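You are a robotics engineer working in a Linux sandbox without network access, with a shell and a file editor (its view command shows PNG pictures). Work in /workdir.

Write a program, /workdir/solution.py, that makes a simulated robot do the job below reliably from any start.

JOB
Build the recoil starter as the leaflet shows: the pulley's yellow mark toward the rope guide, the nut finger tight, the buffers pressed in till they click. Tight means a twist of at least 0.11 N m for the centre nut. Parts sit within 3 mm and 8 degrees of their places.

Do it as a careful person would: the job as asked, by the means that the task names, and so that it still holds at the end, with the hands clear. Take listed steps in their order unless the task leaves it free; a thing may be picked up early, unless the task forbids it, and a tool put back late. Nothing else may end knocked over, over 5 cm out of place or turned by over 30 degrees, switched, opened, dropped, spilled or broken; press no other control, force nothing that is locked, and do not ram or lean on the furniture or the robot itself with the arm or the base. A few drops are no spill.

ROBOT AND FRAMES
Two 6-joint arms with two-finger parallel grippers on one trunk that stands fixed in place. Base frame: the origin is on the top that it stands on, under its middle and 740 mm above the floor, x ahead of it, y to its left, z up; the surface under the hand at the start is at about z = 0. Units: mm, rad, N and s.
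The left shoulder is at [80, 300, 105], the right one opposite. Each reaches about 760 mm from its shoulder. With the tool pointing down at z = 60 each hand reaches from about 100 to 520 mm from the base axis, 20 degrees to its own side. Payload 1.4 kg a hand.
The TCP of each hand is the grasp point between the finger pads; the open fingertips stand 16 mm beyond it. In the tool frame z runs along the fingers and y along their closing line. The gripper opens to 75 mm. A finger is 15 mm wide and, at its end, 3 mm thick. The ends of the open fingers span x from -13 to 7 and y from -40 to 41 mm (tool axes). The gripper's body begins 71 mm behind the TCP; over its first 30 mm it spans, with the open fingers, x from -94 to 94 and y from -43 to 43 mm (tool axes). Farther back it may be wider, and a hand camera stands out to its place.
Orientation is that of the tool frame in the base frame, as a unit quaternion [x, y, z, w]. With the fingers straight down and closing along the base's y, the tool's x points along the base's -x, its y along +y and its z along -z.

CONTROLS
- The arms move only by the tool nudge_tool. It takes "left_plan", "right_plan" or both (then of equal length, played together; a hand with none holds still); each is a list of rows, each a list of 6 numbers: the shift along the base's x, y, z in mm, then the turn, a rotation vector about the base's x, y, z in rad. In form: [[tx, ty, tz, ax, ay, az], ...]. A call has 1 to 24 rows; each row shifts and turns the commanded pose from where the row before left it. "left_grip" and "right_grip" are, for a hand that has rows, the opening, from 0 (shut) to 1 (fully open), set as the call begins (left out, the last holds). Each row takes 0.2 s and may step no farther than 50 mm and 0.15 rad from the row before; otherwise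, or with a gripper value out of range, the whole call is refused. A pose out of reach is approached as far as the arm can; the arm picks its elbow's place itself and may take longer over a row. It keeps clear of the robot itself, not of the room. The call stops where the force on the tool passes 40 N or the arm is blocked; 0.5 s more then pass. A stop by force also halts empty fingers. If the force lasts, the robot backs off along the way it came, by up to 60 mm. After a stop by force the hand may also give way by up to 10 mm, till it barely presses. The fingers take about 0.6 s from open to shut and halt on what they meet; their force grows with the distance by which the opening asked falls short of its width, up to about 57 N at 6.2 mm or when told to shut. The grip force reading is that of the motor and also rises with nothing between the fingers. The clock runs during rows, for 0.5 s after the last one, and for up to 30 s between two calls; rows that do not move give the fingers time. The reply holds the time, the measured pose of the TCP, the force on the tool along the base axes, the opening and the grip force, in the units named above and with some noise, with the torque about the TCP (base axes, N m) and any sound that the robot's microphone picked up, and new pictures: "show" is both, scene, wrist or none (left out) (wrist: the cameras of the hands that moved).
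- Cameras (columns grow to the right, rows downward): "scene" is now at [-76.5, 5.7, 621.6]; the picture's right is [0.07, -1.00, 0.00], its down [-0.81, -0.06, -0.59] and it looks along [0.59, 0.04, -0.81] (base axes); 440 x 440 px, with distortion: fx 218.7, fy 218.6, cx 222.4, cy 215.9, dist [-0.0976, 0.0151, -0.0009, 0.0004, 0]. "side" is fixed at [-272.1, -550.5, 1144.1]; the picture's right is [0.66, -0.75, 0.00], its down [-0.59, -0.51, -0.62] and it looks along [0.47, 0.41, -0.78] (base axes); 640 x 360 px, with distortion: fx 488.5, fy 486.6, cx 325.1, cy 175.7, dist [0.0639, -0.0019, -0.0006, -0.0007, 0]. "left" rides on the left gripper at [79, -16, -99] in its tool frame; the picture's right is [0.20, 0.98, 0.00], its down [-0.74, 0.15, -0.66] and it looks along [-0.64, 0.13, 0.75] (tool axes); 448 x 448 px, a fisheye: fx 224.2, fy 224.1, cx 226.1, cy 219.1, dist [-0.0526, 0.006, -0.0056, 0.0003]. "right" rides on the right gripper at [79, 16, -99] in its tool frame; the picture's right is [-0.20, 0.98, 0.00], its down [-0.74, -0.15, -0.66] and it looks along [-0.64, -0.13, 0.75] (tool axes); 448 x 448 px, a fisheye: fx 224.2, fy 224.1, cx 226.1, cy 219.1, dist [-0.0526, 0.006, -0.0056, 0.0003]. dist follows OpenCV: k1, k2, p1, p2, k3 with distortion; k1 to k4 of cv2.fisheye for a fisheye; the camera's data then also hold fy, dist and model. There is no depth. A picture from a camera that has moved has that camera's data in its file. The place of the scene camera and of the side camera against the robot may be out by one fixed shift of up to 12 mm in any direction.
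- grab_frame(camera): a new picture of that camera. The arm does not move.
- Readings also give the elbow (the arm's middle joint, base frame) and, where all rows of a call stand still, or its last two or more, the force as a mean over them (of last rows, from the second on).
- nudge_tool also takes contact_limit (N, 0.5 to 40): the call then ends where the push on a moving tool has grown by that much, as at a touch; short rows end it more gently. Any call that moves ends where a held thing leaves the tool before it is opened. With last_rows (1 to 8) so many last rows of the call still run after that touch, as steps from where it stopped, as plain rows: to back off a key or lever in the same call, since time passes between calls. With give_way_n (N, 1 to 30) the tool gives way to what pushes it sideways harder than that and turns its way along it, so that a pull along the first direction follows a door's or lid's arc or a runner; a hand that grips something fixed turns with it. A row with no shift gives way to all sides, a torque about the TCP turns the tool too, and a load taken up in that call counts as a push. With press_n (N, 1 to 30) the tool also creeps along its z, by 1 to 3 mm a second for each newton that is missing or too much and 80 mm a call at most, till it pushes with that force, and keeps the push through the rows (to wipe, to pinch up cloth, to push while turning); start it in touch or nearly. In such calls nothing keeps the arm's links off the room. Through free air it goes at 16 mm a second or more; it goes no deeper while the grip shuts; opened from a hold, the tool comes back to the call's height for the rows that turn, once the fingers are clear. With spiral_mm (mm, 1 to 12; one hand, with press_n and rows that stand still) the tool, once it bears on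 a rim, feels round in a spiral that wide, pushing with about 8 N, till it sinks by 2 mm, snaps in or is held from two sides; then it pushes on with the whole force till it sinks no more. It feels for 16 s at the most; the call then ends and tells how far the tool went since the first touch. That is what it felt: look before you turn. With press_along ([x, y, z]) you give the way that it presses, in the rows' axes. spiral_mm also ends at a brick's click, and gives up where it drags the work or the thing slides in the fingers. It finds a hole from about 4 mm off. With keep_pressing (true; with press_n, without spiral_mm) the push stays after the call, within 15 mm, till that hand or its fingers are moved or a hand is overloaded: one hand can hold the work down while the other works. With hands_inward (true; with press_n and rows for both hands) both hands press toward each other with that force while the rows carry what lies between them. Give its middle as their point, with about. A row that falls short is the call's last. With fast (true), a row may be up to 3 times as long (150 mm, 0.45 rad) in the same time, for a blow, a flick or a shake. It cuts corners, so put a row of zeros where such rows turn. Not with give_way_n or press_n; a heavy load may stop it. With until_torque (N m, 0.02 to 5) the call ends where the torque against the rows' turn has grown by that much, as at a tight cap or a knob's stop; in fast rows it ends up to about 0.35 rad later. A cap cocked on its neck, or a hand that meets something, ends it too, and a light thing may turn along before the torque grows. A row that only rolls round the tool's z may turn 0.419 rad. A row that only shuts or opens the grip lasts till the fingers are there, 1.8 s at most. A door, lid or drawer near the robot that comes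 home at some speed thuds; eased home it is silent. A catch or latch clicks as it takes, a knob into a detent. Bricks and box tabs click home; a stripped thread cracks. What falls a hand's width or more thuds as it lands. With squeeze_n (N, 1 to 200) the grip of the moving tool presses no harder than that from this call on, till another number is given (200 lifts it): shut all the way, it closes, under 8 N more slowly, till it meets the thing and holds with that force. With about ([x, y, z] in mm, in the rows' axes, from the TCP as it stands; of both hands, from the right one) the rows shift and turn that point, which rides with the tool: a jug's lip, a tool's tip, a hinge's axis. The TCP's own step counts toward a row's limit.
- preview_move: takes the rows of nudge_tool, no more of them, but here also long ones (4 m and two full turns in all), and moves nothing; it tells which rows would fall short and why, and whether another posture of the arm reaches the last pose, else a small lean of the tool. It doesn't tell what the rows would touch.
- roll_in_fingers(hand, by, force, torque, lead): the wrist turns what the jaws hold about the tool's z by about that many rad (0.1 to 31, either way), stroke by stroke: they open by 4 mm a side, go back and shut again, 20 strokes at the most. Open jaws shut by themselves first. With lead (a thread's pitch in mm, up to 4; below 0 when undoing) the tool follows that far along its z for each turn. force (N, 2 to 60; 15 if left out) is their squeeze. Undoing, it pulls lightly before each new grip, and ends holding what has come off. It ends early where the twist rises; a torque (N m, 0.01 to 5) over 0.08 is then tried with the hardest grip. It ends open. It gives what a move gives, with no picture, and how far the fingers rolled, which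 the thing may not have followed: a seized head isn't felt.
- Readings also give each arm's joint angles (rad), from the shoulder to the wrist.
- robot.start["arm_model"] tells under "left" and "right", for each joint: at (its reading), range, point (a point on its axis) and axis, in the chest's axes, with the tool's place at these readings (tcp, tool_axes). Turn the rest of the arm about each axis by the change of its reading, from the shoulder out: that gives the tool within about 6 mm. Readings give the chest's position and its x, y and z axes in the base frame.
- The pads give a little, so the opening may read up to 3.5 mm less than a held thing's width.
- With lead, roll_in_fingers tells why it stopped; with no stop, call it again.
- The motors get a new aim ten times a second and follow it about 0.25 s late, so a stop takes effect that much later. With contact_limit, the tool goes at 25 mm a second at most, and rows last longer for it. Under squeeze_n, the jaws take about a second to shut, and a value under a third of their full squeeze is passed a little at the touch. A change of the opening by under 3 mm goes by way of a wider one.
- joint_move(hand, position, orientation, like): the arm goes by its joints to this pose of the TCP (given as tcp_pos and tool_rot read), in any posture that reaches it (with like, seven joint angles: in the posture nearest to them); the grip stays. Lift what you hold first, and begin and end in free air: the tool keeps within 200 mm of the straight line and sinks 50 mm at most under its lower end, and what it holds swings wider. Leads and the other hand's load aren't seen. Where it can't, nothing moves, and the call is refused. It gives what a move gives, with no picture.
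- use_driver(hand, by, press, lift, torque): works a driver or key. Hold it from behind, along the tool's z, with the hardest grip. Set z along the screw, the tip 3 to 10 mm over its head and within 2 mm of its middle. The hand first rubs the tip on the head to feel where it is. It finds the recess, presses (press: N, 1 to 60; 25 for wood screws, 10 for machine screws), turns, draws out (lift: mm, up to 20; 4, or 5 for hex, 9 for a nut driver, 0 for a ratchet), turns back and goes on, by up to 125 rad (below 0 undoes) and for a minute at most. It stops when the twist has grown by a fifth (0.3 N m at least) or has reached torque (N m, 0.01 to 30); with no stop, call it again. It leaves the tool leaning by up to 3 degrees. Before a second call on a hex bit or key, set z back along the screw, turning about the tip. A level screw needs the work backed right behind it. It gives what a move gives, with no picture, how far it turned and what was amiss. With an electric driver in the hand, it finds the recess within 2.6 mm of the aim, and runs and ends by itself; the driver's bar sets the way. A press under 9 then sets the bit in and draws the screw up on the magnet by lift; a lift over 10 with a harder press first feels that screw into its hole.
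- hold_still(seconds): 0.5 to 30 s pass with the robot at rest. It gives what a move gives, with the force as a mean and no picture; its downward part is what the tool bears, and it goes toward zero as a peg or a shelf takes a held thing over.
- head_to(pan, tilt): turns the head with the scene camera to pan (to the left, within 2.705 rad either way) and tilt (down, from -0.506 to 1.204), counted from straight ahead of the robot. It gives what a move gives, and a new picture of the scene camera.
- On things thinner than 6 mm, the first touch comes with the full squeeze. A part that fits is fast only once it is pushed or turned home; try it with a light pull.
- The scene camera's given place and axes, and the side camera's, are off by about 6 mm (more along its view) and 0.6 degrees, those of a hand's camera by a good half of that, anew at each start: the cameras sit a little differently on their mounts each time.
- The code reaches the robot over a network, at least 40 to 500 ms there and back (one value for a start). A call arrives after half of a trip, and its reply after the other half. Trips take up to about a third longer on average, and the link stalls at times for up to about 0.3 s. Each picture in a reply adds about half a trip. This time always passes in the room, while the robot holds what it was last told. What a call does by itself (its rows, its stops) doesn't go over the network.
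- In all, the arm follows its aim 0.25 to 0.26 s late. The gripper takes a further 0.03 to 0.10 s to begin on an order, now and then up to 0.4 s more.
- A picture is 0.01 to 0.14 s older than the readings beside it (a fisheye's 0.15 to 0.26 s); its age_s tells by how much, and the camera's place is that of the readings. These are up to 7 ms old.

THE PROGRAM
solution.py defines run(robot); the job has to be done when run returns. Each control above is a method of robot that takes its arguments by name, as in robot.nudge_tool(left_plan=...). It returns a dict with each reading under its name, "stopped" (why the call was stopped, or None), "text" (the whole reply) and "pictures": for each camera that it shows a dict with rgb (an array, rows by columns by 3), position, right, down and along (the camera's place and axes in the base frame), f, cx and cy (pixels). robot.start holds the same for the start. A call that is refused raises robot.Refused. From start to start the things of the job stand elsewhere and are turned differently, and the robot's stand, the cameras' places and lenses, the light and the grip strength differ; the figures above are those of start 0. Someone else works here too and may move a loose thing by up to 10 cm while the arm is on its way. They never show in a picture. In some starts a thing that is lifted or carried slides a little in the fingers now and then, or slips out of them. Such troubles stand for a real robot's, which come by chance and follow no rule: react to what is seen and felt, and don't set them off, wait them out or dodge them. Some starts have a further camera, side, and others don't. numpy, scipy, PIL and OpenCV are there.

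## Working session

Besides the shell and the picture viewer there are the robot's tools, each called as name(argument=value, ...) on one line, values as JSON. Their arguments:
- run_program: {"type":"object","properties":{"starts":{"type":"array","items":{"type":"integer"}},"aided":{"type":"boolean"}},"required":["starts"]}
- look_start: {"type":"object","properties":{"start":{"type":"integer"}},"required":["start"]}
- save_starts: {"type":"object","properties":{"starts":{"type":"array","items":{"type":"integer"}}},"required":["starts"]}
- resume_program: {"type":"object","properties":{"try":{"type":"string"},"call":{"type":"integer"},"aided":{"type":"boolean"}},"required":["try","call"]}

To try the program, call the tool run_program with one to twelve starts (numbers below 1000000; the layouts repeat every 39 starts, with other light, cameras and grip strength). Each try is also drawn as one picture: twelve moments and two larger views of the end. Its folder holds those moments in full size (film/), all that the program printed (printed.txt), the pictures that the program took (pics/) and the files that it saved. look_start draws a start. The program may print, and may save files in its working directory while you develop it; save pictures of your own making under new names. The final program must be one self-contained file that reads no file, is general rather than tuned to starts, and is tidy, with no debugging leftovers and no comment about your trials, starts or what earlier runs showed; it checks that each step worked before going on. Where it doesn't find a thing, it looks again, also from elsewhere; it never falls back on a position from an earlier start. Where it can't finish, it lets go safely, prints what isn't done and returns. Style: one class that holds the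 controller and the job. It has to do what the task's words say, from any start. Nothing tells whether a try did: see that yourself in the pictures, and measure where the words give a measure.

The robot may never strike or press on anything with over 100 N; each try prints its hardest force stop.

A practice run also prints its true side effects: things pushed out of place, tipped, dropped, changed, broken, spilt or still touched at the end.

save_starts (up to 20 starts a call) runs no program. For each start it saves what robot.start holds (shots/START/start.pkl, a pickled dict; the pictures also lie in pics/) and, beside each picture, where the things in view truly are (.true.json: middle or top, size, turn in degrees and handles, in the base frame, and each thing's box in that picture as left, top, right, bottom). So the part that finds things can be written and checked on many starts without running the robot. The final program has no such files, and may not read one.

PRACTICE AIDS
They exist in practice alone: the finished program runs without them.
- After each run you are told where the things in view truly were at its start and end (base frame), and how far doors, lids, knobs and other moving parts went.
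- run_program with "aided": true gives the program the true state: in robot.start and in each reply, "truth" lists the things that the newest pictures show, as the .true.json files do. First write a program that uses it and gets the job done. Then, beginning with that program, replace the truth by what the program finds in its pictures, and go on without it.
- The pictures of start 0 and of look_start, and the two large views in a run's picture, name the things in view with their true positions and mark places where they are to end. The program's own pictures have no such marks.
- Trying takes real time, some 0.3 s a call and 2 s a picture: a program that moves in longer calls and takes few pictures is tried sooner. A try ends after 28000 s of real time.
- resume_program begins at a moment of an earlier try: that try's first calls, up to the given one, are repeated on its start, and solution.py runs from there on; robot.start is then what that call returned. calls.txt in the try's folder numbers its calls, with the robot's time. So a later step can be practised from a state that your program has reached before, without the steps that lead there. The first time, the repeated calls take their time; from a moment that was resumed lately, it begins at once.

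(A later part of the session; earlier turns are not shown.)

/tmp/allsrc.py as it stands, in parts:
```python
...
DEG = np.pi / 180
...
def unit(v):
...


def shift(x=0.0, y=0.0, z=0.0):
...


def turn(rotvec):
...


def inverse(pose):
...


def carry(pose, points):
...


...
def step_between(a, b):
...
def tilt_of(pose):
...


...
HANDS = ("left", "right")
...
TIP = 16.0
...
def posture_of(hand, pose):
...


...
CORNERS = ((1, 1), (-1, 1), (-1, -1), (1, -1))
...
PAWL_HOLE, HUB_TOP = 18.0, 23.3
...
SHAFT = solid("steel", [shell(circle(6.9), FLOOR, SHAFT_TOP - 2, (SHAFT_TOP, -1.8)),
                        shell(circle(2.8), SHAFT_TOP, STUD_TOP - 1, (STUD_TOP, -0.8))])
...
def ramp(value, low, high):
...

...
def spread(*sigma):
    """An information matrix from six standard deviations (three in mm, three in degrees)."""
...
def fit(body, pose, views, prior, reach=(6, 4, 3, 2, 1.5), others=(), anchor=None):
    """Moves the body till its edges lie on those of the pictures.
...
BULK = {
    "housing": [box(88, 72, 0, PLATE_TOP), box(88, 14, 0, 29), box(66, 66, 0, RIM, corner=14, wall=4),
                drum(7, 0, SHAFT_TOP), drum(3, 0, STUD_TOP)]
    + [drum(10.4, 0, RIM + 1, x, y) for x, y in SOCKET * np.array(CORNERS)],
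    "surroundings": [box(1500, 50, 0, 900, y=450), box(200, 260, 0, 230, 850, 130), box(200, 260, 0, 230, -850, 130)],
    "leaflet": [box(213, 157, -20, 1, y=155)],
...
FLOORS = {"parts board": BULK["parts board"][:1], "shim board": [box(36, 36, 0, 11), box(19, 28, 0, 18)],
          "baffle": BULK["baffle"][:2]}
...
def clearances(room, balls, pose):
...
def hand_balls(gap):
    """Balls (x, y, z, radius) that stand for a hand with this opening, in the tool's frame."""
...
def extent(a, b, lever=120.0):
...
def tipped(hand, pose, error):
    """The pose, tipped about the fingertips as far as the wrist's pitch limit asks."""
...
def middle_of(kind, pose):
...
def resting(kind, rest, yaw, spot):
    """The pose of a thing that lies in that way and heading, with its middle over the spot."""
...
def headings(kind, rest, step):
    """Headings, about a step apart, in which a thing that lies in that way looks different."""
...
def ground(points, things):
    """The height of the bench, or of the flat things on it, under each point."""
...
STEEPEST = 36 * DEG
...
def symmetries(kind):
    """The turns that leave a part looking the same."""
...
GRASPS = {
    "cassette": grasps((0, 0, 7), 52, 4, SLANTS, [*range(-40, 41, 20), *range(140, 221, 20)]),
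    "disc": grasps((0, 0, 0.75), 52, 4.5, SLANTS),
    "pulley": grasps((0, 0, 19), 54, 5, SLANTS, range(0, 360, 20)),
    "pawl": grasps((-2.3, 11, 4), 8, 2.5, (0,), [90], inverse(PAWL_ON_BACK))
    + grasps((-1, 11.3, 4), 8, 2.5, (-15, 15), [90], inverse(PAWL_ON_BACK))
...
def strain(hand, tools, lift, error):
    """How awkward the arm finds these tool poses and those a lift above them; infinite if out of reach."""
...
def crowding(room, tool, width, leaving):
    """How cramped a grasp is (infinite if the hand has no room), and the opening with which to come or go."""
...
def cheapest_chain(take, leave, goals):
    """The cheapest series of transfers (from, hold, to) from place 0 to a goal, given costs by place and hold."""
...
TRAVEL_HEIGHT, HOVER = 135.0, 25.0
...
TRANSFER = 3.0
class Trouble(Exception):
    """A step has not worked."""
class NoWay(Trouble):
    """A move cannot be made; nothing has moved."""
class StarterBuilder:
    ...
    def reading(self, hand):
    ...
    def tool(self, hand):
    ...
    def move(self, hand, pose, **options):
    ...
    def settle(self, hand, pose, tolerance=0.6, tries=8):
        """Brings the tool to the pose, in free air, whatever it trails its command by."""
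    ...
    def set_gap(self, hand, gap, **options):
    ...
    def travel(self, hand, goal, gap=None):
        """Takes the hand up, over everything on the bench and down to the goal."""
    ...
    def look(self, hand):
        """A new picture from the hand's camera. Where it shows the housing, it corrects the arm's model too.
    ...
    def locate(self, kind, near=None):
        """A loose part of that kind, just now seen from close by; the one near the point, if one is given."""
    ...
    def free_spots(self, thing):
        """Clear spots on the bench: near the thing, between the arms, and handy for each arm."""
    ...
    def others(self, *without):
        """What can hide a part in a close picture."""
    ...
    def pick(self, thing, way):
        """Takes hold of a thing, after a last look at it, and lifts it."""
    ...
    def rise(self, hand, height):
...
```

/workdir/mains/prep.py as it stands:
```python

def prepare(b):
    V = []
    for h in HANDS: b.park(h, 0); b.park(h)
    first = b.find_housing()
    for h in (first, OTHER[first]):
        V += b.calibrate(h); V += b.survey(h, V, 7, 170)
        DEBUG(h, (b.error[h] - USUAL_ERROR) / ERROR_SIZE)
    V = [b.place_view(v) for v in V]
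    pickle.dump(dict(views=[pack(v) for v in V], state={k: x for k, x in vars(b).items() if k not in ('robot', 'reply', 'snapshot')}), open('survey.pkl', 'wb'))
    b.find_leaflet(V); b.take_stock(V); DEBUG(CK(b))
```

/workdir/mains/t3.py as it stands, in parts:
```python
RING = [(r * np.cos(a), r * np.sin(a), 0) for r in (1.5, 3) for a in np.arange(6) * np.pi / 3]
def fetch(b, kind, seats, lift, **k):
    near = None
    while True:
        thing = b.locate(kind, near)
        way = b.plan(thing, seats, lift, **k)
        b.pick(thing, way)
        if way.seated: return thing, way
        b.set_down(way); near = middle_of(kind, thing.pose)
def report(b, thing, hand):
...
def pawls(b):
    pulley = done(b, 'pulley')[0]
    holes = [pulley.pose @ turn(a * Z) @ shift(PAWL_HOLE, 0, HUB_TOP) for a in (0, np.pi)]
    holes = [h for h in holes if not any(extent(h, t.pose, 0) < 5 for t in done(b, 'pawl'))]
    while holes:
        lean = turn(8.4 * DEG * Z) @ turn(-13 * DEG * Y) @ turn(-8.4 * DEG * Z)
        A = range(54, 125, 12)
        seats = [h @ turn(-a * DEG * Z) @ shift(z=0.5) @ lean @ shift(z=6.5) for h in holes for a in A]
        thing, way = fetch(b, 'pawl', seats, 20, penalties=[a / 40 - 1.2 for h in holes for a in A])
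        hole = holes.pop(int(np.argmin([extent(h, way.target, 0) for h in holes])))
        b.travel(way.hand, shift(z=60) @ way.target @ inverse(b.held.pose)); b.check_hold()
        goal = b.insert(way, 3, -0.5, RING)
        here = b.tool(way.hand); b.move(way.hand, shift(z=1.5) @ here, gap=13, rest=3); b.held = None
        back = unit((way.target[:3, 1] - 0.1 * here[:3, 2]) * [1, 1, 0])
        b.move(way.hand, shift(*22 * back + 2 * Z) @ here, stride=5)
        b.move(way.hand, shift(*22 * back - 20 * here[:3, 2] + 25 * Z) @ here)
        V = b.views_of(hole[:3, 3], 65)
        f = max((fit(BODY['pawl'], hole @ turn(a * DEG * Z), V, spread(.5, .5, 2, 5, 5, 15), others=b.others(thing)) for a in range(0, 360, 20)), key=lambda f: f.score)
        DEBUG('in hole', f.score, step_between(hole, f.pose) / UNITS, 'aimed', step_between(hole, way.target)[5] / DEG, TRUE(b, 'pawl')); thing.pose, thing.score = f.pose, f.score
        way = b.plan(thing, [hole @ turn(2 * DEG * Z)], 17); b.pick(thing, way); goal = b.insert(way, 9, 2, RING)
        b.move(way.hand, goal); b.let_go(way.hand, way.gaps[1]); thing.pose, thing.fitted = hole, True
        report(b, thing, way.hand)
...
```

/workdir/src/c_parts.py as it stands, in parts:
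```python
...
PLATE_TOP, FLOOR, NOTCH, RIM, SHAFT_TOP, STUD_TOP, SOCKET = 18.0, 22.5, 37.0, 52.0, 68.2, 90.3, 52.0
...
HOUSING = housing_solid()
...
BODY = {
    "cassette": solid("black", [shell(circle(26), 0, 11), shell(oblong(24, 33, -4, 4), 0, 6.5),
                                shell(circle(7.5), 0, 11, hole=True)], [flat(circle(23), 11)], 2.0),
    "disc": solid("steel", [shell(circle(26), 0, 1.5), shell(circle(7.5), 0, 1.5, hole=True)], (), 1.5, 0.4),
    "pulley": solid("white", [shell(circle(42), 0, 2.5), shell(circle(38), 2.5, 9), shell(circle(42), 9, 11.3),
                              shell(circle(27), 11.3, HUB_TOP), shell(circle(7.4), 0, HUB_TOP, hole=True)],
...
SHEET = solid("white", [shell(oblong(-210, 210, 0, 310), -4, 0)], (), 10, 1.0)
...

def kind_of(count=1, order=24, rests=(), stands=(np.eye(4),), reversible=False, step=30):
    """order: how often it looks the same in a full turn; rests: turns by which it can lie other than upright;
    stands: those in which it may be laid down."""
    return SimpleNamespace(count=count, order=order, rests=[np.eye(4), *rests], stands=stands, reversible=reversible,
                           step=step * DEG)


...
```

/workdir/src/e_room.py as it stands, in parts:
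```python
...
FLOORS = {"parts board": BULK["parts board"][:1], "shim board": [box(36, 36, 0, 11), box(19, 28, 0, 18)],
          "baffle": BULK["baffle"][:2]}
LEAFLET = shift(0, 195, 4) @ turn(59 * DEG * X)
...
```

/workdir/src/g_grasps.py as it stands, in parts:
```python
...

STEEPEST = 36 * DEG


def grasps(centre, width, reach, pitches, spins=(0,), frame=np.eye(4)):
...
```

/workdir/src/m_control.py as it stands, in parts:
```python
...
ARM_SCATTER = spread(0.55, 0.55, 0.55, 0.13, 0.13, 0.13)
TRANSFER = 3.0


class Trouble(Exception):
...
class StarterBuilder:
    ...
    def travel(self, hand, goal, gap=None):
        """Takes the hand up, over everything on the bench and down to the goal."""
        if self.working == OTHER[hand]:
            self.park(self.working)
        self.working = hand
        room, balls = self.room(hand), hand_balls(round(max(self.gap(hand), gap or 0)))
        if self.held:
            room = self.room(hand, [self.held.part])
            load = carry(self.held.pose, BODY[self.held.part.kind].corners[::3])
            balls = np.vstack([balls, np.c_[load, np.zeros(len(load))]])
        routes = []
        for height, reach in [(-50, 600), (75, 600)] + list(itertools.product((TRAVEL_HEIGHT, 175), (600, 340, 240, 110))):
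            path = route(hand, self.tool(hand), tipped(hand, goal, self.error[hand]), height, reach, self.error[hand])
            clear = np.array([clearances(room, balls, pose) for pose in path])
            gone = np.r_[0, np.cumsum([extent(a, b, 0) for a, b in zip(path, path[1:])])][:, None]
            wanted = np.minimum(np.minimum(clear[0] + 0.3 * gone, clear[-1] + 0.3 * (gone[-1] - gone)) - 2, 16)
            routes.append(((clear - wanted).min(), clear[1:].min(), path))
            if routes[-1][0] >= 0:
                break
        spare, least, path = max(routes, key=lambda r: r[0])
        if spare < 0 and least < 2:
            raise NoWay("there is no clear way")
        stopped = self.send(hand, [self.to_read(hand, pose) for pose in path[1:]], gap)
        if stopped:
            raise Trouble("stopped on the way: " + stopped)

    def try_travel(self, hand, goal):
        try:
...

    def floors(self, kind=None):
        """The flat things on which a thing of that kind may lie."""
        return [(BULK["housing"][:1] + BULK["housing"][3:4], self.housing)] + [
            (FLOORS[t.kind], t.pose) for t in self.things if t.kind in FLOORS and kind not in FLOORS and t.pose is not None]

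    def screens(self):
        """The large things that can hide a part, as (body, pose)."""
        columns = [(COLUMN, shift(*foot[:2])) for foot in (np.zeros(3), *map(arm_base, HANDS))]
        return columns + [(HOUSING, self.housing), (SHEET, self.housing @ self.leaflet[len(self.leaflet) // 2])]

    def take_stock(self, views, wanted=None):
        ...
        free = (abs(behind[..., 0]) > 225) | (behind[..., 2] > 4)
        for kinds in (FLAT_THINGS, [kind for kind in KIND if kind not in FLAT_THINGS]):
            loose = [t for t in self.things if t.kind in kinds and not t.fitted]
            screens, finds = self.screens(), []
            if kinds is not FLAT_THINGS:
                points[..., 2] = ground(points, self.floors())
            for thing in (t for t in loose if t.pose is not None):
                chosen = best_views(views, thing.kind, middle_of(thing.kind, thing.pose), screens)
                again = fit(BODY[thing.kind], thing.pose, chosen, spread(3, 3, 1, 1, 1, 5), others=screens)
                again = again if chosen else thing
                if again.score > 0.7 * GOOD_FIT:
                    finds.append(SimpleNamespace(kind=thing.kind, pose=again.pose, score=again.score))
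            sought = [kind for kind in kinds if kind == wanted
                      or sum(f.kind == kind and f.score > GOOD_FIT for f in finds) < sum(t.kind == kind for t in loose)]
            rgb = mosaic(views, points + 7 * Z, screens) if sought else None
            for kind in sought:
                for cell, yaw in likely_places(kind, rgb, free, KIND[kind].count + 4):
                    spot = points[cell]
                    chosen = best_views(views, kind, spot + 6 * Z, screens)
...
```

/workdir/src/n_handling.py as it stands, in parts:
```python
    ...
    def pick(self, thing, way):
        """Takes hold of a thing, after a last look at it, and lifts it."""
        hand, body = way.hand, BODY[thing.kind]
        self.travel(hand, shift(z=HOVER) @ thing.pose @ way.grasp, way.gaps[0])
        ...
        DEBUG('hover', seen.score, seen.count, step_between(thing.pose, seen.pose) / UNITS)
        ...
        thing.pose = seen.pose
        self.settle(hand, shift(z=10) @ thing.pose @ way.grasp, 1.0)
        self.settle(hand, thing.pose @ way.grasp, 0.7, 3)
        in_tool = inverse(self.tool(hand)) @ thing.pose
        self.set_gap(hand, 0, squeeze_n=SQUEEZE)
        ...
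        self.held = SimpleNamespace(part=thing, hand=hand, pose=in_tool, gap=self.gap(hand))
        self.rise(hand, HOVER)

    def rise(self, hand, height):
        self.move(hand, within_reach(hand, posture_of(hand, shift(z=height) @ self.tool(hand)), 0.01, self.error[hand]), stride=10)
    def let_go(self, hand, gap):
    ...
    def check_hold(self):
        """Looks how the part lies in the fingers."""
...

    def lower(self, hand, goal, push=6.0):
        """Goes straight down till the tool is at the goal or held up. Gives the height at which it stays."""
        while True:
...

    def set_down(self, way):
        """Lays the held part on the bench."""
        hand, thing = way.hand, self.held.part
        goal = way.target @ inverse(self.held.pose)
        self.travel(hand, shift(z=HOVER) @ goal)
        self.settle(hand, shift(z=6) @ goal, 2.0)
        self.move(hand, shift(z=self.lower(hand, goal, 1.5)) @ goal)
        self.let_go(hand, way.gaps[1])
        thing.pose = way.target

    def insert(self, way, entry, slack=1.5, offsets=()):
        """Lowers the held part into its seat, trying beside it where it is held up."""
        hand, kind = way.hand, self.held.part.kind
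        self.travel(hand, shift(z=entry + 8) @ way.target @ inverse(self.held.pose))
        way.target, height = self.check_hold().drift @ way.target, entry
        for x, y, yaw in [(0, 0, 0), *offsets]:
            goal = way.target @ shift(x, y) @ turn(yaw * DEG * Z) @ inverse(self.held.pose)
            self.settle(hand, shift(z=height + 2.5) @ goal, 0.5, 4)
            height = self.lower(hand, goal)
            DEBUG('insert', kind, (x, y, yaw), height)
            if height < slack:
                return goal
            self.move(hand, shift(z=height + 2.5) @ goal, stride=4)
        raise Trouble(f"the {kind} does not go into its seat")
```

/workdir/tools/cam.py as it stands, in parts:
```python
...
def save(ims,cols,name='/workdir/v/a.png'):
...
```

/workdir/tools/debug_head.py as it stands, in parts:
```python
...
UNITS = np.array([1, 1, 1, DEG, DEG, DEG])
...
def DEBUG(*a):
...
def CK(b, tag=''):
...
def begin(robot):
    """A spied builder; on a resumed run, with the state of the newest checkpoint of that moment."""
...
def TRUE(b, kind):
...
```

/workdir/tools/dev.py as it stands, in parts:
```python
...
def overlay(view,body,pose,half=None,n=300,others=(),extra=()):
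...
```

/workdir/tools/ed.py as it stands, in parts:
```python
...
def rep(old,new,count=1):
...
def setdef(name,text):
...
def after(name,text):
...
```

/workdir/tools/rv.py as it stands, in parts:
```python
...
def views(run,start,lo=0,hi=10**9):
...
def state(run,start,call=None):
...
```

View /workdir/v/a.png

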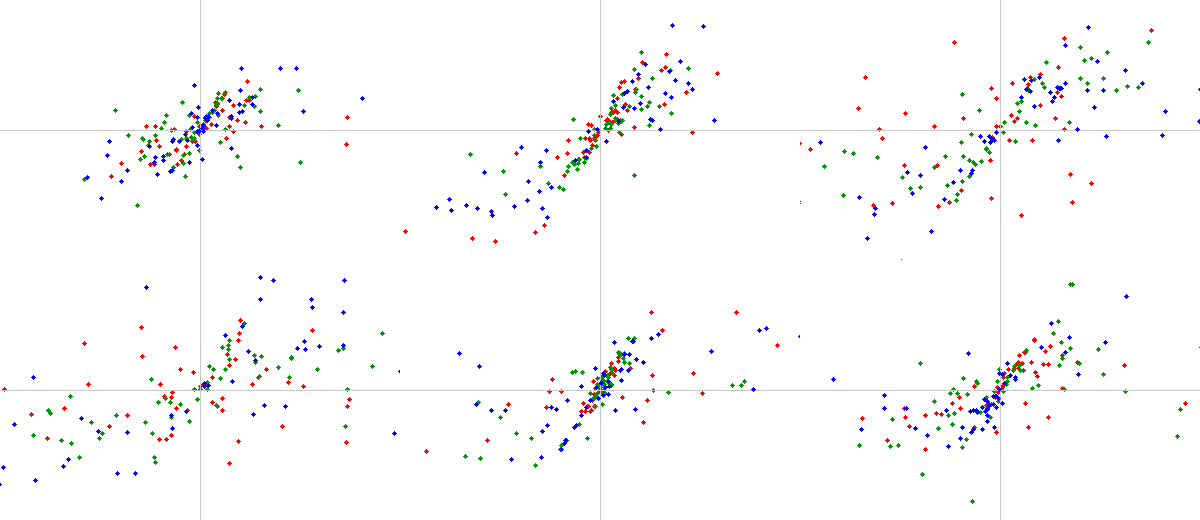

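```bash
cd /workdir; cat > /tmp/e.py <<'E'
from ed import *
setdef('settle','''
    def lag(self, hand, pose):
        """The step from the tool to that pose, reckoned at the held part or else at the fingertips."""
        focus = self.held.pose if self.held else shift(z=TIP)
        return step_between(self.tool(hand) @ focus, tipped(hand, pose, self.error[hand]) @ focus)

    def trim(self, hand, lag):
        """Makes the next commands allow for this lag. Small turns are left alone: the wrist sticks."""
        if np.linalg.norm(lag[3:]) > 0.022:
            self.command[hand] = self.reading(hand)
        else:
            self.command[hand] = shift(*-lag[:3] * (0.7 + 0.3 * ramp(abs(lag[:3]), 1, 3))) @ self.command[hand]

    def descend(self, hand, goal, heights, tolerance):
        """Comes down through free air to these heights over the goal. Never turning back, the joints lag steadily."""
        for height in [*heights, *heights[-1:] * 4]:
            self.move(hand, shift(z=height) @ goal, stride=6)
            lag = self.lag(hand, shift(z=height) @ goal)
            if height == heights[-1]:
                if lag[2] < -3.5:
                    raise Trouble("something is in the hand's way")
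                if np.linalg.norm(lag[:2]) < tolerance and lag[2] > -1:
                    return
                lag[2] *= lag[2] < -1
            self.trim(hand, lag)

    def lower(self, hand, goal, height, deepest=-3.0):
        """Goes straight down from that height over the goal till the tool is held up. Gives the height at which it stays."""
        aim, stalls = height, 0
        height = -self.lag(hand, goal)[2]
        while stalls < 2 and height > deepest and height - aim < 16:
            step = 3 if stalls else np.clip(height - deepest, 3, 10)
            aim -= step
            self.move(hand, shift(z=aim) @ goal, stride=4)
            lag = self.lag(hand, goal)
            DEBUG('   lower', aim, -lag / UNITS, self.reply[hand + '_wrist_force'], self.reply['stopped'])
            stalls, height = (stalls + 1) * (height + lag[2] < 0.3 * step), -lag[2]
            if not stalls:
                self.trim(hand, lag * [0.7, 0.7, 0, 0, 0, 0])
        return height
''')
f='/workdir/src/n_handling.py'; s=open(f).read()
a=s.index('    def lower('); b=s.index('    def set_down('); open(f,'w').write(s[:a]+s[b:])
rep('''        self.settle(hand, shift(z=10) @ thing.pose @ way.grasp, 1.0)
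        self.settle(hand, thing.pose @ way.grasp, 0.7, 3)
''','''        self.descend(hand, thing.pose @ way.grasp, (15, 8), np.clip((way.gaps[0] - way.width) / 7, 0.7, 2))
        self.descend(hand, thing.pose @ way.grasp, (0,), 2.5)
''')
rep('''        if stopped:
            raise Trouble("stopped on the way: " + stopped)
''','''        if stopped:
            raise Trouble("stopped on the way: " + stopped)
        self.trim(hand, self.lag(hand, goal))
''')
setdef('set_down','''
    def set_down(self, way):
        """Lays the held part on the bench."""
        hand, thing = way.hand, self.held.part
        goal = way.target @ inverse(self.held.pose)
        self.travel(hand, shift(z=HOVER) @ goal)
        self.descend(hand, goal, (6,), 4)
        self.move(hand, shift(z=self.lower(hand, goal, 6, 0)) @ goal)
        self.let_go(hand, way.gaps[1])
        thing.pose = way.target
''')
setdef('insert','''
    def insert(self, way, entry, slack=1.5, offsets=()):
        """Lowers the held part into its seat, trying beside it where it is held up."""
        hand, kind = way.hand, self.held.part.kind
        self.travel(hand, shift(z=entry + 12) @ way.target @ inverse(self.held.pose))
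        way.target, height = self.check_hold().drift @ way.target, entry
        for x, y, yaw in [(0, 0, 0), *offsets]:
            goal = way.target @ shift(x, y) @ turn(yaw * DEG * Z) @ inverse(self.held.pose)
            self.descend(hand, goal, (height + 7, height + 2.5), 0.6)
            height = self.lower(hand, goal, height + 2.5)
            DEBUG('insert', kind, (x, y, yaw), height)
            if height < slack:
                return shift(z=height) @ goal
            self.move(hand, shift(z=height + 9) @ goal, stride=6)
        raise Trouble(f"the {kind} does not go into its seat")
''')
E
./py /tmp/e.py
python3 - <<'E'
s=open('/workdir/mains/t3.py').read()
s=s.replace("shift(z=0.5) @ lean @ shift(z=6.5)","shift(z=-2) @ lean @ shift(z=5.3)").replace("b.insert(way, 3, -0.5, RING)","b.insert(way, 6, 1.2, RING)")
s=s.replace("here = b.tool(way.hand); b.move(way.hand, shift(z=1.5) @ here, gap=13, rest=3)","here = goal; b.move(way.hand, shift(z=1) @ here); b.set_gap(way.hand, 13)").replace("22 * back + 2 * Z","22 * back + 5 * Z")
s=s.replace("thing.pose, thing.score = f.pose, f.score\n","thing.pose, thing.score = f.pose, f.score; assert f.score > .4\n")
open('/workdir/mains/t3.py','w').write(s)
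E
cat > /tmp/t.py <<'E'
from rv import *
b=state(12,0,170)
pulley=next(t for t in b.things if t.kind=='pulley')
room=b.room(None)
for k in (0,1):
 hole=pulley.pose @turn(k*np.pi*Z)@ shift(PAWL_HOLE, 0, HUB_TOP)
 for L in (13,16):
  lean = turn(8.4 * DEG * Z) @ turn(-L * DEG * Y) @ turn(-8.4 * DEG * Z)
  for j,g in list(enumerate(GRASPS['pawl']))[:3]:
   o=[]
   for a in (50,60,70,80,95,110,125):
    T=hole@turn(-a*DEG*Z)@shift(z=-2) @ lean @ shift(z=5.3)@g.pose
    c=clearances(room,hand_balls(8),T); c2=np.where(room.blocks[:,3]==27,99,c)
    o.append('%4.1f r%d %.1f %.1f'%(c2.min(),room.blocks[c2.argmin()][3],*[strain(h,T,20,b.error[h]) for h in HANDS]))
   print(k,L,j,'%.1f'%c[room.blocks[:,3]==27][0],' | '.join(o))
E
./py /tmp/t.py
```

```text
0 13 0 0.0 -0.5 r66 inf 0.4 | -2.7 r66 inf 0.5 | -3.7 r10 0.7 0.5 | -3.7 r10 0.5 0.5 | -1.9 r66 0.5 0.7 | -0.6 r66 0.4 inf | -2.8 r66 0.4 inf
0 13 1 0.5  2.1 r66 inf 0.4 |  1.8 r66 inf 0.4 | -0.3 r66 inf 0.5 | -2.6 r66 inf 0.5 | -3.2 r66 0.5 0.5 | -3.1 r10 0.5 inf | -1.6 r10 0.4 inf
0 13 2 -0.9 -4.3 r10 inf 0.5 | -4.3 r10 0.5 0.5 | -3.4 r10 0.5 0.5 | -2.7 r66 0.5 0.5 | -2.2 r66 0.4 inf | -3.3 r66 0.4 inf | -1.8 r66 0.5 inf
0 16 0 -0.1  2.0 r1 inf 0.4 |  0.6 r10 inf 0.4 | -0.1 r10 0.6 0.4 | -0.1 r10 0.5 0.4 |  1.1 r66 0.4 inf |  1.6 r66 0.4 inf |  0.9 r66 0.4 inf
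0 16 1 0.4  2.6 r1 inf 0.4 |  4.2 r66 inf 0.4 |  2.9 r66 inf 0.4 |  0.3 r10 inf 0.4 |  0.0 r66 0.5 0.5 | -0.4 r10 0.4 inf |  0.4 r10 0.4 inf
0 16 2 -0.2 -0.8 r10 3.0 0.4 | -0.8 r10 0.5 0.4 | -0.1 r10 0.4 0.4 |  0.3 r66 0.4 0.6 |  0.4 r66 0.4 inf |  0.2 r66 0.4 inf |  1.1 r66 0.4 inf
1 13 0 0.0 -0.6 r66 inf inf | -2.8 r66 inf inf | -3.8 r10 inf inf | -3.4 r10 inf inf | -1.6 r10 inf inf | -0.6 r66 inf inf | -2.8 r66 inf inf
1 13 1 0.5  2.2 r66 inf inf |  2.0 r66 inf inf | -0.3 r66 inf inf | -2.7 r66 inf inf | -2.8 r66 inf inf | -2.2 r66 inf inf | -1.3 r10 inf inf
1 13 2 -0.9 -4.4 r10 inf inf | -4.4 r10 inf inf | -3.4 r66 inf inf | -2.0 r66 inf inf | -1.0 r66 inf inf | -3.4 r66 inf inf | -2.7 r66 inf inf
1 16 0 -0.1  2.0 r1 inf inf |  0.8 r66 inf inf | -0.2 r10 inf inf | -0.2 r10 inf inf |  1.5 r10 inf inf |  2.3 r66 inf inf |  0.9 r66 inf inf
1 16 1 0.4  2.6 r1 inf inf |  4.4 r66 inf inf |  2.8 r66 inf inf |  1.0 r10 inf inf |  0.3 r10 inf inf | -0.3 r10 inf inf |  0.5 r10 inf inf
1 16 2 -0.2 -0.9 r10 inf inf | -0.9 r10 inf inf | -0.1 r10 inf inf |  0.8 r66 inf inf |  0.9 r66 inf inf |  0.1 r66 inf inf |  0.9 r66 inf inf
```

```bash
cd /workdir; cat > /tmp/e.py <<'E'
from ed import *
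rep("STEEPEST = 36 * DEG\n","STEEPEST = 36 * DEG\nPERCH_LEAN, PERCH_LIFT = 14.5 * DEG, 3.3\n")
setdef('eased','''
def eased(tools, steepest, pivot, lift):
    """Tool poses that lie too flat are raised: tipped about the pivot, and lifted by so much for each radian."""
    axis = tools[..., :3, 2]
    excess = np.clip(np.arccos(np.clip(-axis[..., 2], -1, 1)) - steepest, 0, 20 * DEG)
    tips = np.tile(np.eye(4), (*excess.shape, 1, 1))
    turns = unit(np.cross(axis, -Z)) * excess[..., None]
    tips[..., :3, :3] = Rotation.from_rotvec(turns.reshape(-1, 3)).as_matrix().reshape(*excess.shape, 3, 3)
    tips[..., :3, 3] = pivot - tips[..., :3, :3] @ pivot + lift * excess[..., None] * Z
    return tips @ tools


def leaving(kind, role, pose, tools):
    """The tool poses from which a part, once let go, falls into its pose on the bench, on a perch or in its seat."""
    if role == "bench":
        return eased(tools, STEEPEST, middle_of(kind, pose), 0.6 * BODY[kind].radius)
    if role == "perch":
        return eased(tools, np.pi / 2 - PERCH_LEAN, carry(pose, -5 * Z), PERCH_LIFT / PERCH_LEAN)
    return shift(z=KIND[kind].drop) @ tools
''')
setdef('plan','''
    def seats(self, kind):
        """The poses in which a part of that kind is fitted, as far as they are free."""
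        base = self.fitted("pulley")[0].pose if kind == "pawl" else self.housing
        return [base @ seat for seat in SEATS[kind] if all(extent(base @ seat, t.pose, 0) > 5 for t in self.fitted(kind))]

    def perches(self, kind):
        """Where a pawl can stand between two grasps: in a hole of the pulley, with its tail swung out past the stop."""
        return [seat @ turn(-angle * DEG * Z) for seat in self.seats(kind) for angle in range(56, 165, 12)] if kind == "pawl" else []

    def plan(self, thing, seats):
        """The first of the transfers that bring a thing to one of the seats or, with none, to another spot."""
        kind, room, turns = thing.kind, self.room(None, [thing]), symmetries(thing.kind)
        holds = list(itertools.product(HANDS, GRASPS[kind]))
        in_part = np.array([turns @ grasp.pose for grasp in GRASPS[kind]])
        sunk = carry(thing.pose, BODY[kind].corners)[:, 2].min() - ground(middle_of(kind, thing.pose), self.floors(kind))
        places, tools, costs, gaps = [], ([], []), ([], []), {}

        def add(pose, role):
            places.append((pose, role))
            over_shaft = role != "bench" or extent(pose * [[1], [1], [0], [1]], self.housing, 0) < 4
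            lift = KIND[kind].entry + 12 if over_shaft else HOVER
            for k, poses in enumerate((pose @ in_part, leaving(kind, role, pose, pose @ in_part))):
                tools[k].append(np.vstack([poses, poses]))
                cost = np.vstack([strain(hand, poses, lift, self.error[hand]) for hand in HANDS])
                cost += [[grasp.cost * (1 if role == "bench" else 4) if k else TRANSFER] for _, grasp in holds]
                steep = tools[k][-1][..., 2, 2] < -0.7
                costs[k].append(np.where(steep | (role != "bench") if k else steep & (role != "seat"), cost, np.inf))

        def search(goals):
            least = [np.array([cost.min(1) for cost in side]) for side in costs]
            while True:
                total, chain = cheapest_chain(*least, goals)
                steps = [(k, place, hold, costs[k][place][hold].argmin())
                         for source, hold, target in chain for k, place in enumerate((source, target))]
                unchecked = [step for step in steps if step not in gaps]
                if not unchecked:
                    return total, steps
                for k, place, hold, way in unchecked:
                    cost, gaps[k, place, hold, way] = crowding(room, tools[k][place][hold, way], holds[hold][1].width, k)
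                    costs[k][place][hold, way] += cost
                    least[k][place, hold] = costs[k][place][hold].min()

        add(shift(z=-sunk * (abs(sunk) < 3)) @ thing.pose, "bench")
        for role, poses in (("seat", seats), ("perch", seats and self.perches(kind))):
            for pose in poses:
                add(pose, role)
        goals = range(1, len(seats) + 1)
        total, steps = search(goals) if seats else (np.inf, [])
        if total > (len(steps) + 1) * TRANSFER * 0.8:
            for spot, rest in itertools.product(self.free_spots(thing), KIND[kind].stands):
                for yaw in headings(kind, rest, 30 * DEG):
                    add(resting(kind, rest, yaw, spot), "bench")
            total, steps = search(goals or [k for k, (pose, _) in enumerate(places) if extent(pose, thing.pose, 0) > 40 + BODY[kind].radius])
        DEBUG('plan', kind, total, [(holds[h][0][0], int(p), places[p][1][0], int(h) % len(in_part), (posture_of(holds[h][0], tools[k][p][h, w])[3:] / DEG).round().astype(int).tolist(), gaps[k, p, h, w]) for k, p, h, w in steps])
        if not steps:
            raise NoWay(f"there is no way to take the {kind}")
        (_, _, hold, way), (_, place, _, other_way) = steps[:2]
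        hand, grasp = holds[hold]
        spin = turns[other_way] @ inverse(turns[way])
        return SimpleNamespace(hand=hand, grasp=turns[way] @ grasp.pose, width=grasp.width, gaps=[gaps[step] for step in steps[:2]],
                               target=tools[1][place][hold, other_way] @ inverse(turns[way] @ grasp.pose),
                               rest=places[place][0] @ spin, role=places[place][1])
''')
rep("extent(pose * [[1], [1], [0], [1]], self.housing, 0) < 4","self.on_shaft(pose)")
after('loose','''
    def fitted(self, kind):
        return [t for t in self.things if t.kind == kind and t.fitted]

    def on_shaft(self, pose):
        return np.linalg.norm(pose[:2, 3] - self.housing[:2, 3]) < 5
''')
f='/workdir/src/c_parts.py'; s=open(f).read(); s=s[:s.index('def kind_of')]+'''def kind_of(count=1, order=24, rests=(), stands=(np.eye(4),), reversible=False, step=30, entry=0.0, drop=0.0):
    """order: how often it looks the same in a full turn; rests: turns by which it can lie other than upright;
    stands: those in which it may be laid down; entry: how far over its seat it meets what guides it there;
    drop: how far over its seat it is let go."""
    return SimpleNamespace(count=count, order=order, rests=[np.eye(4), *rests], stands=stands, reversible=reversible,
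                           step=step * DEG, entry=entry - drop, drop=drop)


QUARTERS = [turn(k * np.pi / 2 * Z) for k in range(4)]
ON_SIDE, UPSIDE_DOWN = turn(np.pi / 2 * X), turn(np.pi * X)
PAWL_ON_BACK, PAWL_ON_BELLY = (turn(-np.pi / 2 * Y) @ turn(angle * DEG * Z) for angle in (-8.4, 160.5))
KIND = {
    "cassette": kind_of(order=1, step=15, entry=68),
    "disc": kind_of(entry=57, drop=4),
    "pulley": kind_of(order=1, step=12, entry=55.5),
    "pawl": kind_of(2, 1, [PAWL_ON_BACK, PAWL_ON_BELLY, UPSIDE_DOWN], [PAWL_ON_BACK], entry=9),
    "bush": kind_of(rests=[ON_SIDE], reversible=True, entry=32),
    "retainer": kind_of(entry=22),
    "nut": kind_of(order=6, rests=[turn(np.pi / 2 * Y)], reversible=True, step=20, entry=11),
    "guide": kind_of(order=2, rests=[ON_SIDE, turn(np.pi / 2 * Y)], entry=18),
    "baffle": kind_of(order=4, entry=28),
    "buffer": kind_of(4, rests=[ON_SIDE, UPSIDE_DOWN], stands=[ON_SIDE], entry=10),
    "shim board": kind_of(order=2),
    "parts board": kind_of(order=2),
}
FLAT_THINGS = ("parts board", "shim board", "baffle")

# The leaflet's steps in their order, with the parts' seats on the housing; those of the pawls are on the pulley.
SEATS = {
    "cassette": [shift(z=FLOOR)],
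    "disc": [shift(z=FLOOR + 11)],
    "pulley": [shift(z=FLOOR + 12.5)],
    "pawl": [half @ shift(PAWL_HOLE, 0, HUB_TOP) @ turn(1.5 * DEG * Z) for half in QUARTERS[::2]],
    "bush": [shift(z=FLOOR + 12.5 + HUB_TOP)],
    "retainer": [shift(z=SHAFT_TOP)],
    "nut": [shift(z=SHAFT_TOP + 11) @ turn(angle * DEG * Z) for angle in (0, 15, 30, 45)],
    "guide": [shift(0, -64, NOTCH - 3)],
    "baffle": [shift(z=RIM)],
    "buffer": [shift(x, y, RIM - 7) for x, y in SOCKET * np.array(CORNERS)],
}


'''; open(f,'w').write(s)
setdef('insert','''
    def insert(self, way, slack):
        """Lowers the held part into its place, trying beside it where it is held up. Gives the tool's pose there."""
        hand, kind = way.hand, self.held.part.kind
        height = KIND[kind].entry + KIND[kind].drop - (way.target - way.rest)[2, 3]
        if tilt_of(way.target) > 0.2:
            self.travel(hand, shift(z=60) @ way.target @ inverse(self.held.pose))
            self.check_hold()
        self.travel(hand, shift(z=height + 12) @ way.target @ inverse(self.held.pose))
        target = self.check_hold().drift @ way.target
        for x, y in FEELERS:
            goal = shift(x, y) @ target @ inverse(self.held.pose)
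            self.descend(hand, goal, (height + 7, height + 2.5), 0.6)
            height = self.lower(hand, goal, height + 2.5)
            DEBUG('insert', kind, x, y, height)
            self.move(hand, shift(z=height + (1 if height < slack else 9)) @ goal, stride=6)
            if height < slack:
                return shift(z=height) @ goal
        raise Trouble(f"the {kind} does not go into its place")

    def release(self, way, tool):
        """Lets go of the inserted part. Fingers that lie over and under a pawl slide off along its tail."""
        hand, thing = way.hand, self.held.part
        thing.pose = way.rest
        if tilt_of(way.target) < 0.2:
            self.let_go(hand, way.gaps[1])
            return
        self.set_gap(hand, way.width + 5)
        self.held = None
        along = 22 * unit((way.target[:3, 1] - 0.1 * tool[:3, 2]) * [1, 1, 0])
        self.move(hand, shift(*along + 5 * Z) @ tool, stride=5)
        self.move(hand, shift(*along - 20 * tool[:3, 2] + HOVER * Z) @ tool)
''')
rep("        thing.pose = way.target\n\n","        thing.pose = way.rest\n\n")
rep("TRANSFER = 3.0\n","TRANSFER = 3.0\nFEELERS = [(0.0, 0.0)] + [(r * np.cos(a), r * np.sin(a)) for r in (1.3, 2.6) for a in np.array([0, 2, 4, 1, 3, 5]) * np.pi / 3]\n")
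setdef('floors','''
    def floors(self, kind=None):
        """The flat things on which a thing of that kind may lie."""
        return [(BULK["housing"][:1] + BULK["housing"][3:4], self.housing)] + [
            (FLOORS[t.kind], t.pose) for t in self.things
            if t.kind in FLOORS and kind not in FLAT_THINGS and t.pose is not None and (t.fitted or t.kind in FLAT_THINGS)]
''')
rep('''          "baffle": BULK["baffle"][:2]}''','''          "baffle": BULK["baffle"][:2], "cassette": BULK["cassette"][:1], "pulley": BULK["pulley"][:2],
          "retainer": BULK["retainer"][:1]}''')
rep("        return columns + [(HOUSING, self.housing), (SHEET,","        return columns + self.others() + [(SHEET,")
rep('''                again = fit(BODY[thing.kind], thing.pose, chosen, spread(3, 3, 1, 1, 1, 5), others=screens)
                again = again if chosen else thing
''','''                again = refit(thing.kind, thing.pose, chosen, screens, thing.kind == wanted) if chosen else thing
''')
after('match','''
def refit(kind, pose, views, others, thoroughly):
    """The best fit of a thing near the pose in which it is expected."""
    fits = [fit(BODY[kind], pose, views, spread(3, 3, 1.5, 1, 1, 5), others=others)]
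    for angle in (0, -15, 15, -30, 30)[:thoroughly * (5 if KIND[kind].order == 1 else 1)]:
        fits.append(fit(BODY[kind], pose @ turn(angle * DEG * Z), views, spread(3, 3, 3, 4, 4, 12), (9, 6, 4, 3, 2, 1.5), others))
        fits[-1].score *= 0.92
    return max(fits, key=lambda f: f.score)
''')
rep("        self.rise(hand, HOVER)\n\n    def rise","        self.rise(hand, KIND[thing.kind].entry + 12 if self.on_shaft(thing.pose) else HOVER)\n\n    def rise")
open('/workdir/src/p_job.py','w').write('''    # ------------------------------------------------------------ the job

    def misfit(self, thing):
        """The free seat nearest to a thing, in the thing's own symmetry, and the step from there to the thing."""
        seat = min((seat @ spin for seat in self.seats(thing.kind) for spin in symmetries(thing.kind)),
                   key=lambda pose: extent(pose, thing.pose, 5))
        return seat, step_between(seat, thing.pose)

    def fit_part(self, kind):
        """Brings a part of that kind into a seat, and sees that it sits there."""
        near = None
        for _ in range(8):
            thing = self.locate(kind, near)
            seat, off = self.misfit(thing)
            if np.linalg.norm(off[:3]) < 10:
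                DEBUG('   misfit', kind, off / UNITS)
            if np.linalg.norm(off[:3]) < 2.5 and np.linalg.norm(off[3:5]) < 6 * DEG and (KIND[kind].order > 4 or abs(off[5]) < 4.5 * DEG):
                thing.pose, thing.fitted = seat, True
                DEBUG(CK(self))
                return
            way = self.plan(thing, self.seats(kind))
            self.pick(thing, way)
            if way.role == "bench":
                self.set_down(way)
            else:
                self.release(way, self.insert(way, 1.5 if way.role == "perch" else 2.5))
            near = middle_of(kind, thing.pose)


''')
E
./py /tmp/e.py
cat > mains/t3.py <<'E'
def run(robot):
    R, b, resumed = begin(robot); b.calibrated = resumed
    try:
        if not resumed: prepare(b)
        for kind in ('cassette', 'disc', 'pulley', 'pawl', 'bush', 'retainer'):
            while len(b.fitted(kind)) < KIND[kind].count: b.fit_part(kind)
        thing = b.locate('nut'); way = b.plan(thing, b.seats('nut')); b.pick(thing, way)
        b.way = way; DEBUG(CK(b))
        b.goal = b.insert(way, 10, ); b.look(way.hand); DEBUG(TRUE(b, 'nut')); DEBUG(CK(b))
    except Exception: print(traceback.format_exc()[-400:])
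E
CK="12:0:170 12:1:199 12:6:183" ./build mains/prep.py mains/t3.py
```

```text
1718 solution.py
```

resume_program(try="012_start0", call=170, aided=true)

```text
start 0: the program ran to its end; ended at 560 s after 133 calls; force stops 0; side effects: recoil pawl0 is still touched; picture: runs/020_start0/film.png
truly, at the start (base frame, mm): spring cassette middle [176.0, 130.0, 6.0], turned -106.0 degrees; spring cover disc middle [292.0, 203.0, 19.0], turned -60.0 degrees; rope pulley middle [407.0, 304.0, 13.0], turned 180.0 degrees; pawl middle [208.0, 5.0, 4.0], turned -99.0 degrees; pawl middle [173.0, -7.0, 4.0], turned 96.0 degrees; friction bush middle [490.0, 20.0, 5.0], turned 124.0 degrees; pawl retainer middle [290.0, 344.0, 6.0], turned 61.0 degrees; rope guide middle [432.0, 173.0, 9.0], turned -143.0 degrees; air baffle middle [439.0, -154.0, 8.0], turned -81.0 degrees; centre nut middle [380.0, -323.0, 6.0], turned -130.0 degrees; corner buffer middle [443.0, 36.0, 11.0], turned 110.0 degrees; corner buffer middle [359.0, -116.0, 9.0], turned -29.0 degrees; corner buffer middle [508.0, 82.0, 11.0], turned 66.0 degrees; corner buffer middle [433.0, -21.0, 11.0], turned 104.0 degrees; shim board middle [292.0, 203.0, 9.0], turned -60.0 degrees; starter parts board middle [249.0, -227.0, 12.0], turned -95.0 degrees
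truly, at the end (base frame, mm): rope pulley middle [340.0, 40.0, 48.0], turned -103.0 degrees; pawl middle [339.0, 58.0, 72.0], turned 84.0 degrees; pawl middle [173.0, -7.0, 4.0], turned 96.0 degrees; friction bush middle [490.0, 20.0, 5.0], turned 124.0 degrees; pawl retainer middle [290.0, 344.0, 6.0], turned 61.0 degrees; rope guide middle [432.0, 173.0, 9.0], turned -143.0 degrees; air baffle middle [439.0, -154.0, 8.0], turned -81.0 degrees; centre nut middle [380.0, -323.0, 6.0], turned -130.0 degrees; corner buffer middle [443.0, 36.0, 11.0], turned 110.0 degrees; corner buffer middle [359.0, -116.0, 9.0], turned -29.0 degrees; corner buffer middle [508.0, 82.0, 11.0], turned 66.0 degrees; corner buffer middle [433.0, -21.0, 11.0], turned 104.0 degrees; shim board middle [292.0, 203.0, 9.0], turned -60.0 degrees; starter leaflet middle [639.0, 40.0, 133.0], turned -90.0 degrees; starter parts board middle [249.0, -227.0, 12.0], turned -95.0 degrees
                          ~~~~~~~~~~^^^^^^
  File "solution.py", line 1646, in fit_part
    self.release(way, self.insert(way, 1.5 if way.role == "perch" else 2.5))
                      ~~~~~~~~~~~^^^^^^^^^^^^^^^^^^^^^^^^^^^^^^^^^^^^^^^^^^
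  File "solution.py", line 1606, in insert
    raise Trouble(f"the {kind} does not go into its place")
<run_path>.Trouble: the pawl does not go into its place
```

```bash
cd /workdir; sed -i "s/s\/  \*\/ \/g;/s\/  *\/ \/g; s\/, \/,\/g; s\/\\\\.0\\\\b\/\/g;/" lg; cat lg; W=230 ./lg 20 0 170 | grep -v 'lower\|hover'
```

```text
#!/bin/bash
# ./lg RUN START [from-call]
grep -v 'cand\|  housing' /workdir/runs/$(printf %03d $1)_start$2/log.txt | awk -v c=${3:-0} '{n=substr($1,3)+0; if (n>=c) print}' | sed 's/array//g; s/np.float64//g; s/  */ /g; s/, /,/g; s/\.0\b//g; s/ p[0-9]* t[0-9]*\]/]/' | cut -c1-${W:-170}
[c170] resumed 357.70
[c174] located pawl 0.65 [221.58 1.75 3.8 ] tilt 91.70 [([208,5,4],-99,90),([173,-7,4],96,90)]
[c174] plan pawl 12.15 [('r',0,'b',1,[-11,-4,13],20),('r',3,'p',1,[74,28,-82],12),('r',3,'p',22,[-2,24,94],20.5),('r',2,'s',22,[18,-16,-40],13.5)]
[c183] gripped 7.80 38.90 [-0.48 -0.26 0.44 -0.16 0.03 -0.12]
[c187] in hand 0.57 64 [ 0.33 -0.12 0.07 0.13 0.24 -0.03] gap 7.80
[c189] in hand 0.56 64 [ 0.14 -0. 0.07 -0.05 0.43 0.16] gap 7.80
[c195] insert pawl 0.00 0.00 -2.37
[c203] located pawl 0.67 [356.02 14.24 58.48] tilt 0.17 [([343,18,58],-143,0),([173,-7,4],96,90)]
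[c203] misfit pawl [ -2.63 -0.06 0.64 0.14 0.1 -54.72]
[c203] plan pawl 5.84 [('r',0,'b',22,[-2,24,95],20.5),('r',2,'s',22,[18,-16,-40],13.5)]
[c209] gripped 6.10 52.90 [ 0.22 -0.11 0.1 0.14 -0.06 0.02]
[c212] in hand 0.29 24 [-0.94 -0.1 -0.36 -0.13 0.69 -0.52] gap 6.30
[c218] insert pawl 0.00 0.00 8.04
[c224] insert pawl 1.30 0.00 7.74
[c232] insert pawl -0.65 1.13 7.88
[c237] insert pawl -0.65 -1.13 7.67
[c243] insert pawl 0.65 1.13 7.76
[c252] insert pawl -1.30 0.00 7.52
[c259] insert pawl 0.65 -1.13 7.59
[c265] insert pawl 2.60 0.00 7.53
[c270] insert pawl -1.30 2.25 7.91
[c279] insert pawl -1.30 -2.25 7.80
[c286] insert pawl 1.30 2.25 7.54
[c294] insert pawl -2.60 0.00 7.72
[c302] insert pawl 1.30 -2.25 6.77
```

```bash
cd /workdir; ./lg 20 0 190 | head -26 | grep 'lower\|hover'
cat > /tmp/t.py <<'E'
from rv import *
b=state(12,0,170)
V=views(20,0,200,214)
print([(v.call,[(t['centre'],t['yaw'],t['tilt']) for t in v.truth if t['name'] in('pawl','rope pulley')][:2]) for v in V])
P=V[-1].tool@inverse(GRASPS['pawl'][22].pose)
save([overlay(V[-2],SHAFT,b.housing,half=70,n=450),overlay(V[-1],BODY['pawl'],P,half=70,n=450,extra=[(BODY['pulley'],b.fitted('pulley')[0].pose)])],2)
E
./py /tmp/t.py
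```

```text
[c192] lower -1.63 [ 1.79 1.45 1.9 0.45 -0.68 0.04] [1,1.1,0.7] None
[c193] lower -6.53 [ 1.45 1.56 -1.66 0.56 -0.88 0.06] [0.7,-0.2,1] None
[c194] lower -9.53 [ 1.67 1.38 -1.93 0.92 -1.42 0.06] [-0.4,-0.7,1.9] None
[c195] lower -12.53 [ 1.9 1.68 -2.37 1.09 -1.98 0.12] [0.1,0.5,0.5] None
[c205] hover 0.38 73 [ 0.76 -0.3 -0.07 0. 0.01 -1.58]
[c217] lower 1.50 [0.14 0.79 8.2 0.42 0. 0.16] [0.6,0.6,3.7] None
[c218] lower -1.50 [ 0.48 0.66 8.04 0.46 -0.11 0.05] [-0.4,1.4,4.4] None
[c223] lower 0.54 [ 0.37 0.52 7.94 0.5 -0.35 -0.05] [0.6,0.9,4.9] None
[c224] lower -2.46 [ 0.24 0.87 7.74 0.98 -0.65 0.05] [-1.4,0.5,4.7] None
[c231] lower 0.24 [ 0.9 1.23 7.99 0.01 -0.38 0.06] [0.4,1.6,5.5] None
[c232] lower -2.76 [ 0.98 1.31 7.88 0.4 -0.68 0.02] [0.3,-0.5,6.2] None
[c236] lower 0.38 [ 0.21 0.11 7.75 0.3 -0.47 -0.11] [-0.1,-0.3,4.9] None
[c237] lower -2.62 [ 0.39 0.38 7.67 0.75 -0.8 0.11] [-0.5,-0.2,3.9] None
[c242] lower 0.17 [-0.1 0.36 7.94 0.12 -0.37 0.09] [1.4,1.1,6.2] None
[c243] lower -2.83 [ 0.19 0.38 7.76 0.62 -0.69 0.09] [-0.3,-0.4,5.9] None
[(201, [([340.0, 40.0, 48.0], -94.0, 0), ([343.0, 18.0, 58.0], -143.0, 0)]), (203, [([340.0, 40.0, 48.0], -94.0, 0), ([343.0, 18.0, 58.0], -143.0, 0)]), (205, [([340.0, 40.0, 48.0], -94.0, 0), ([343.0, 18.0, 58.0], -143.0, 0)]), (212, [([340.0, 40.0, 48.0], -100.0, 0), ([339.0, 58.0, 77.0], 85.0, 6)])]
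```

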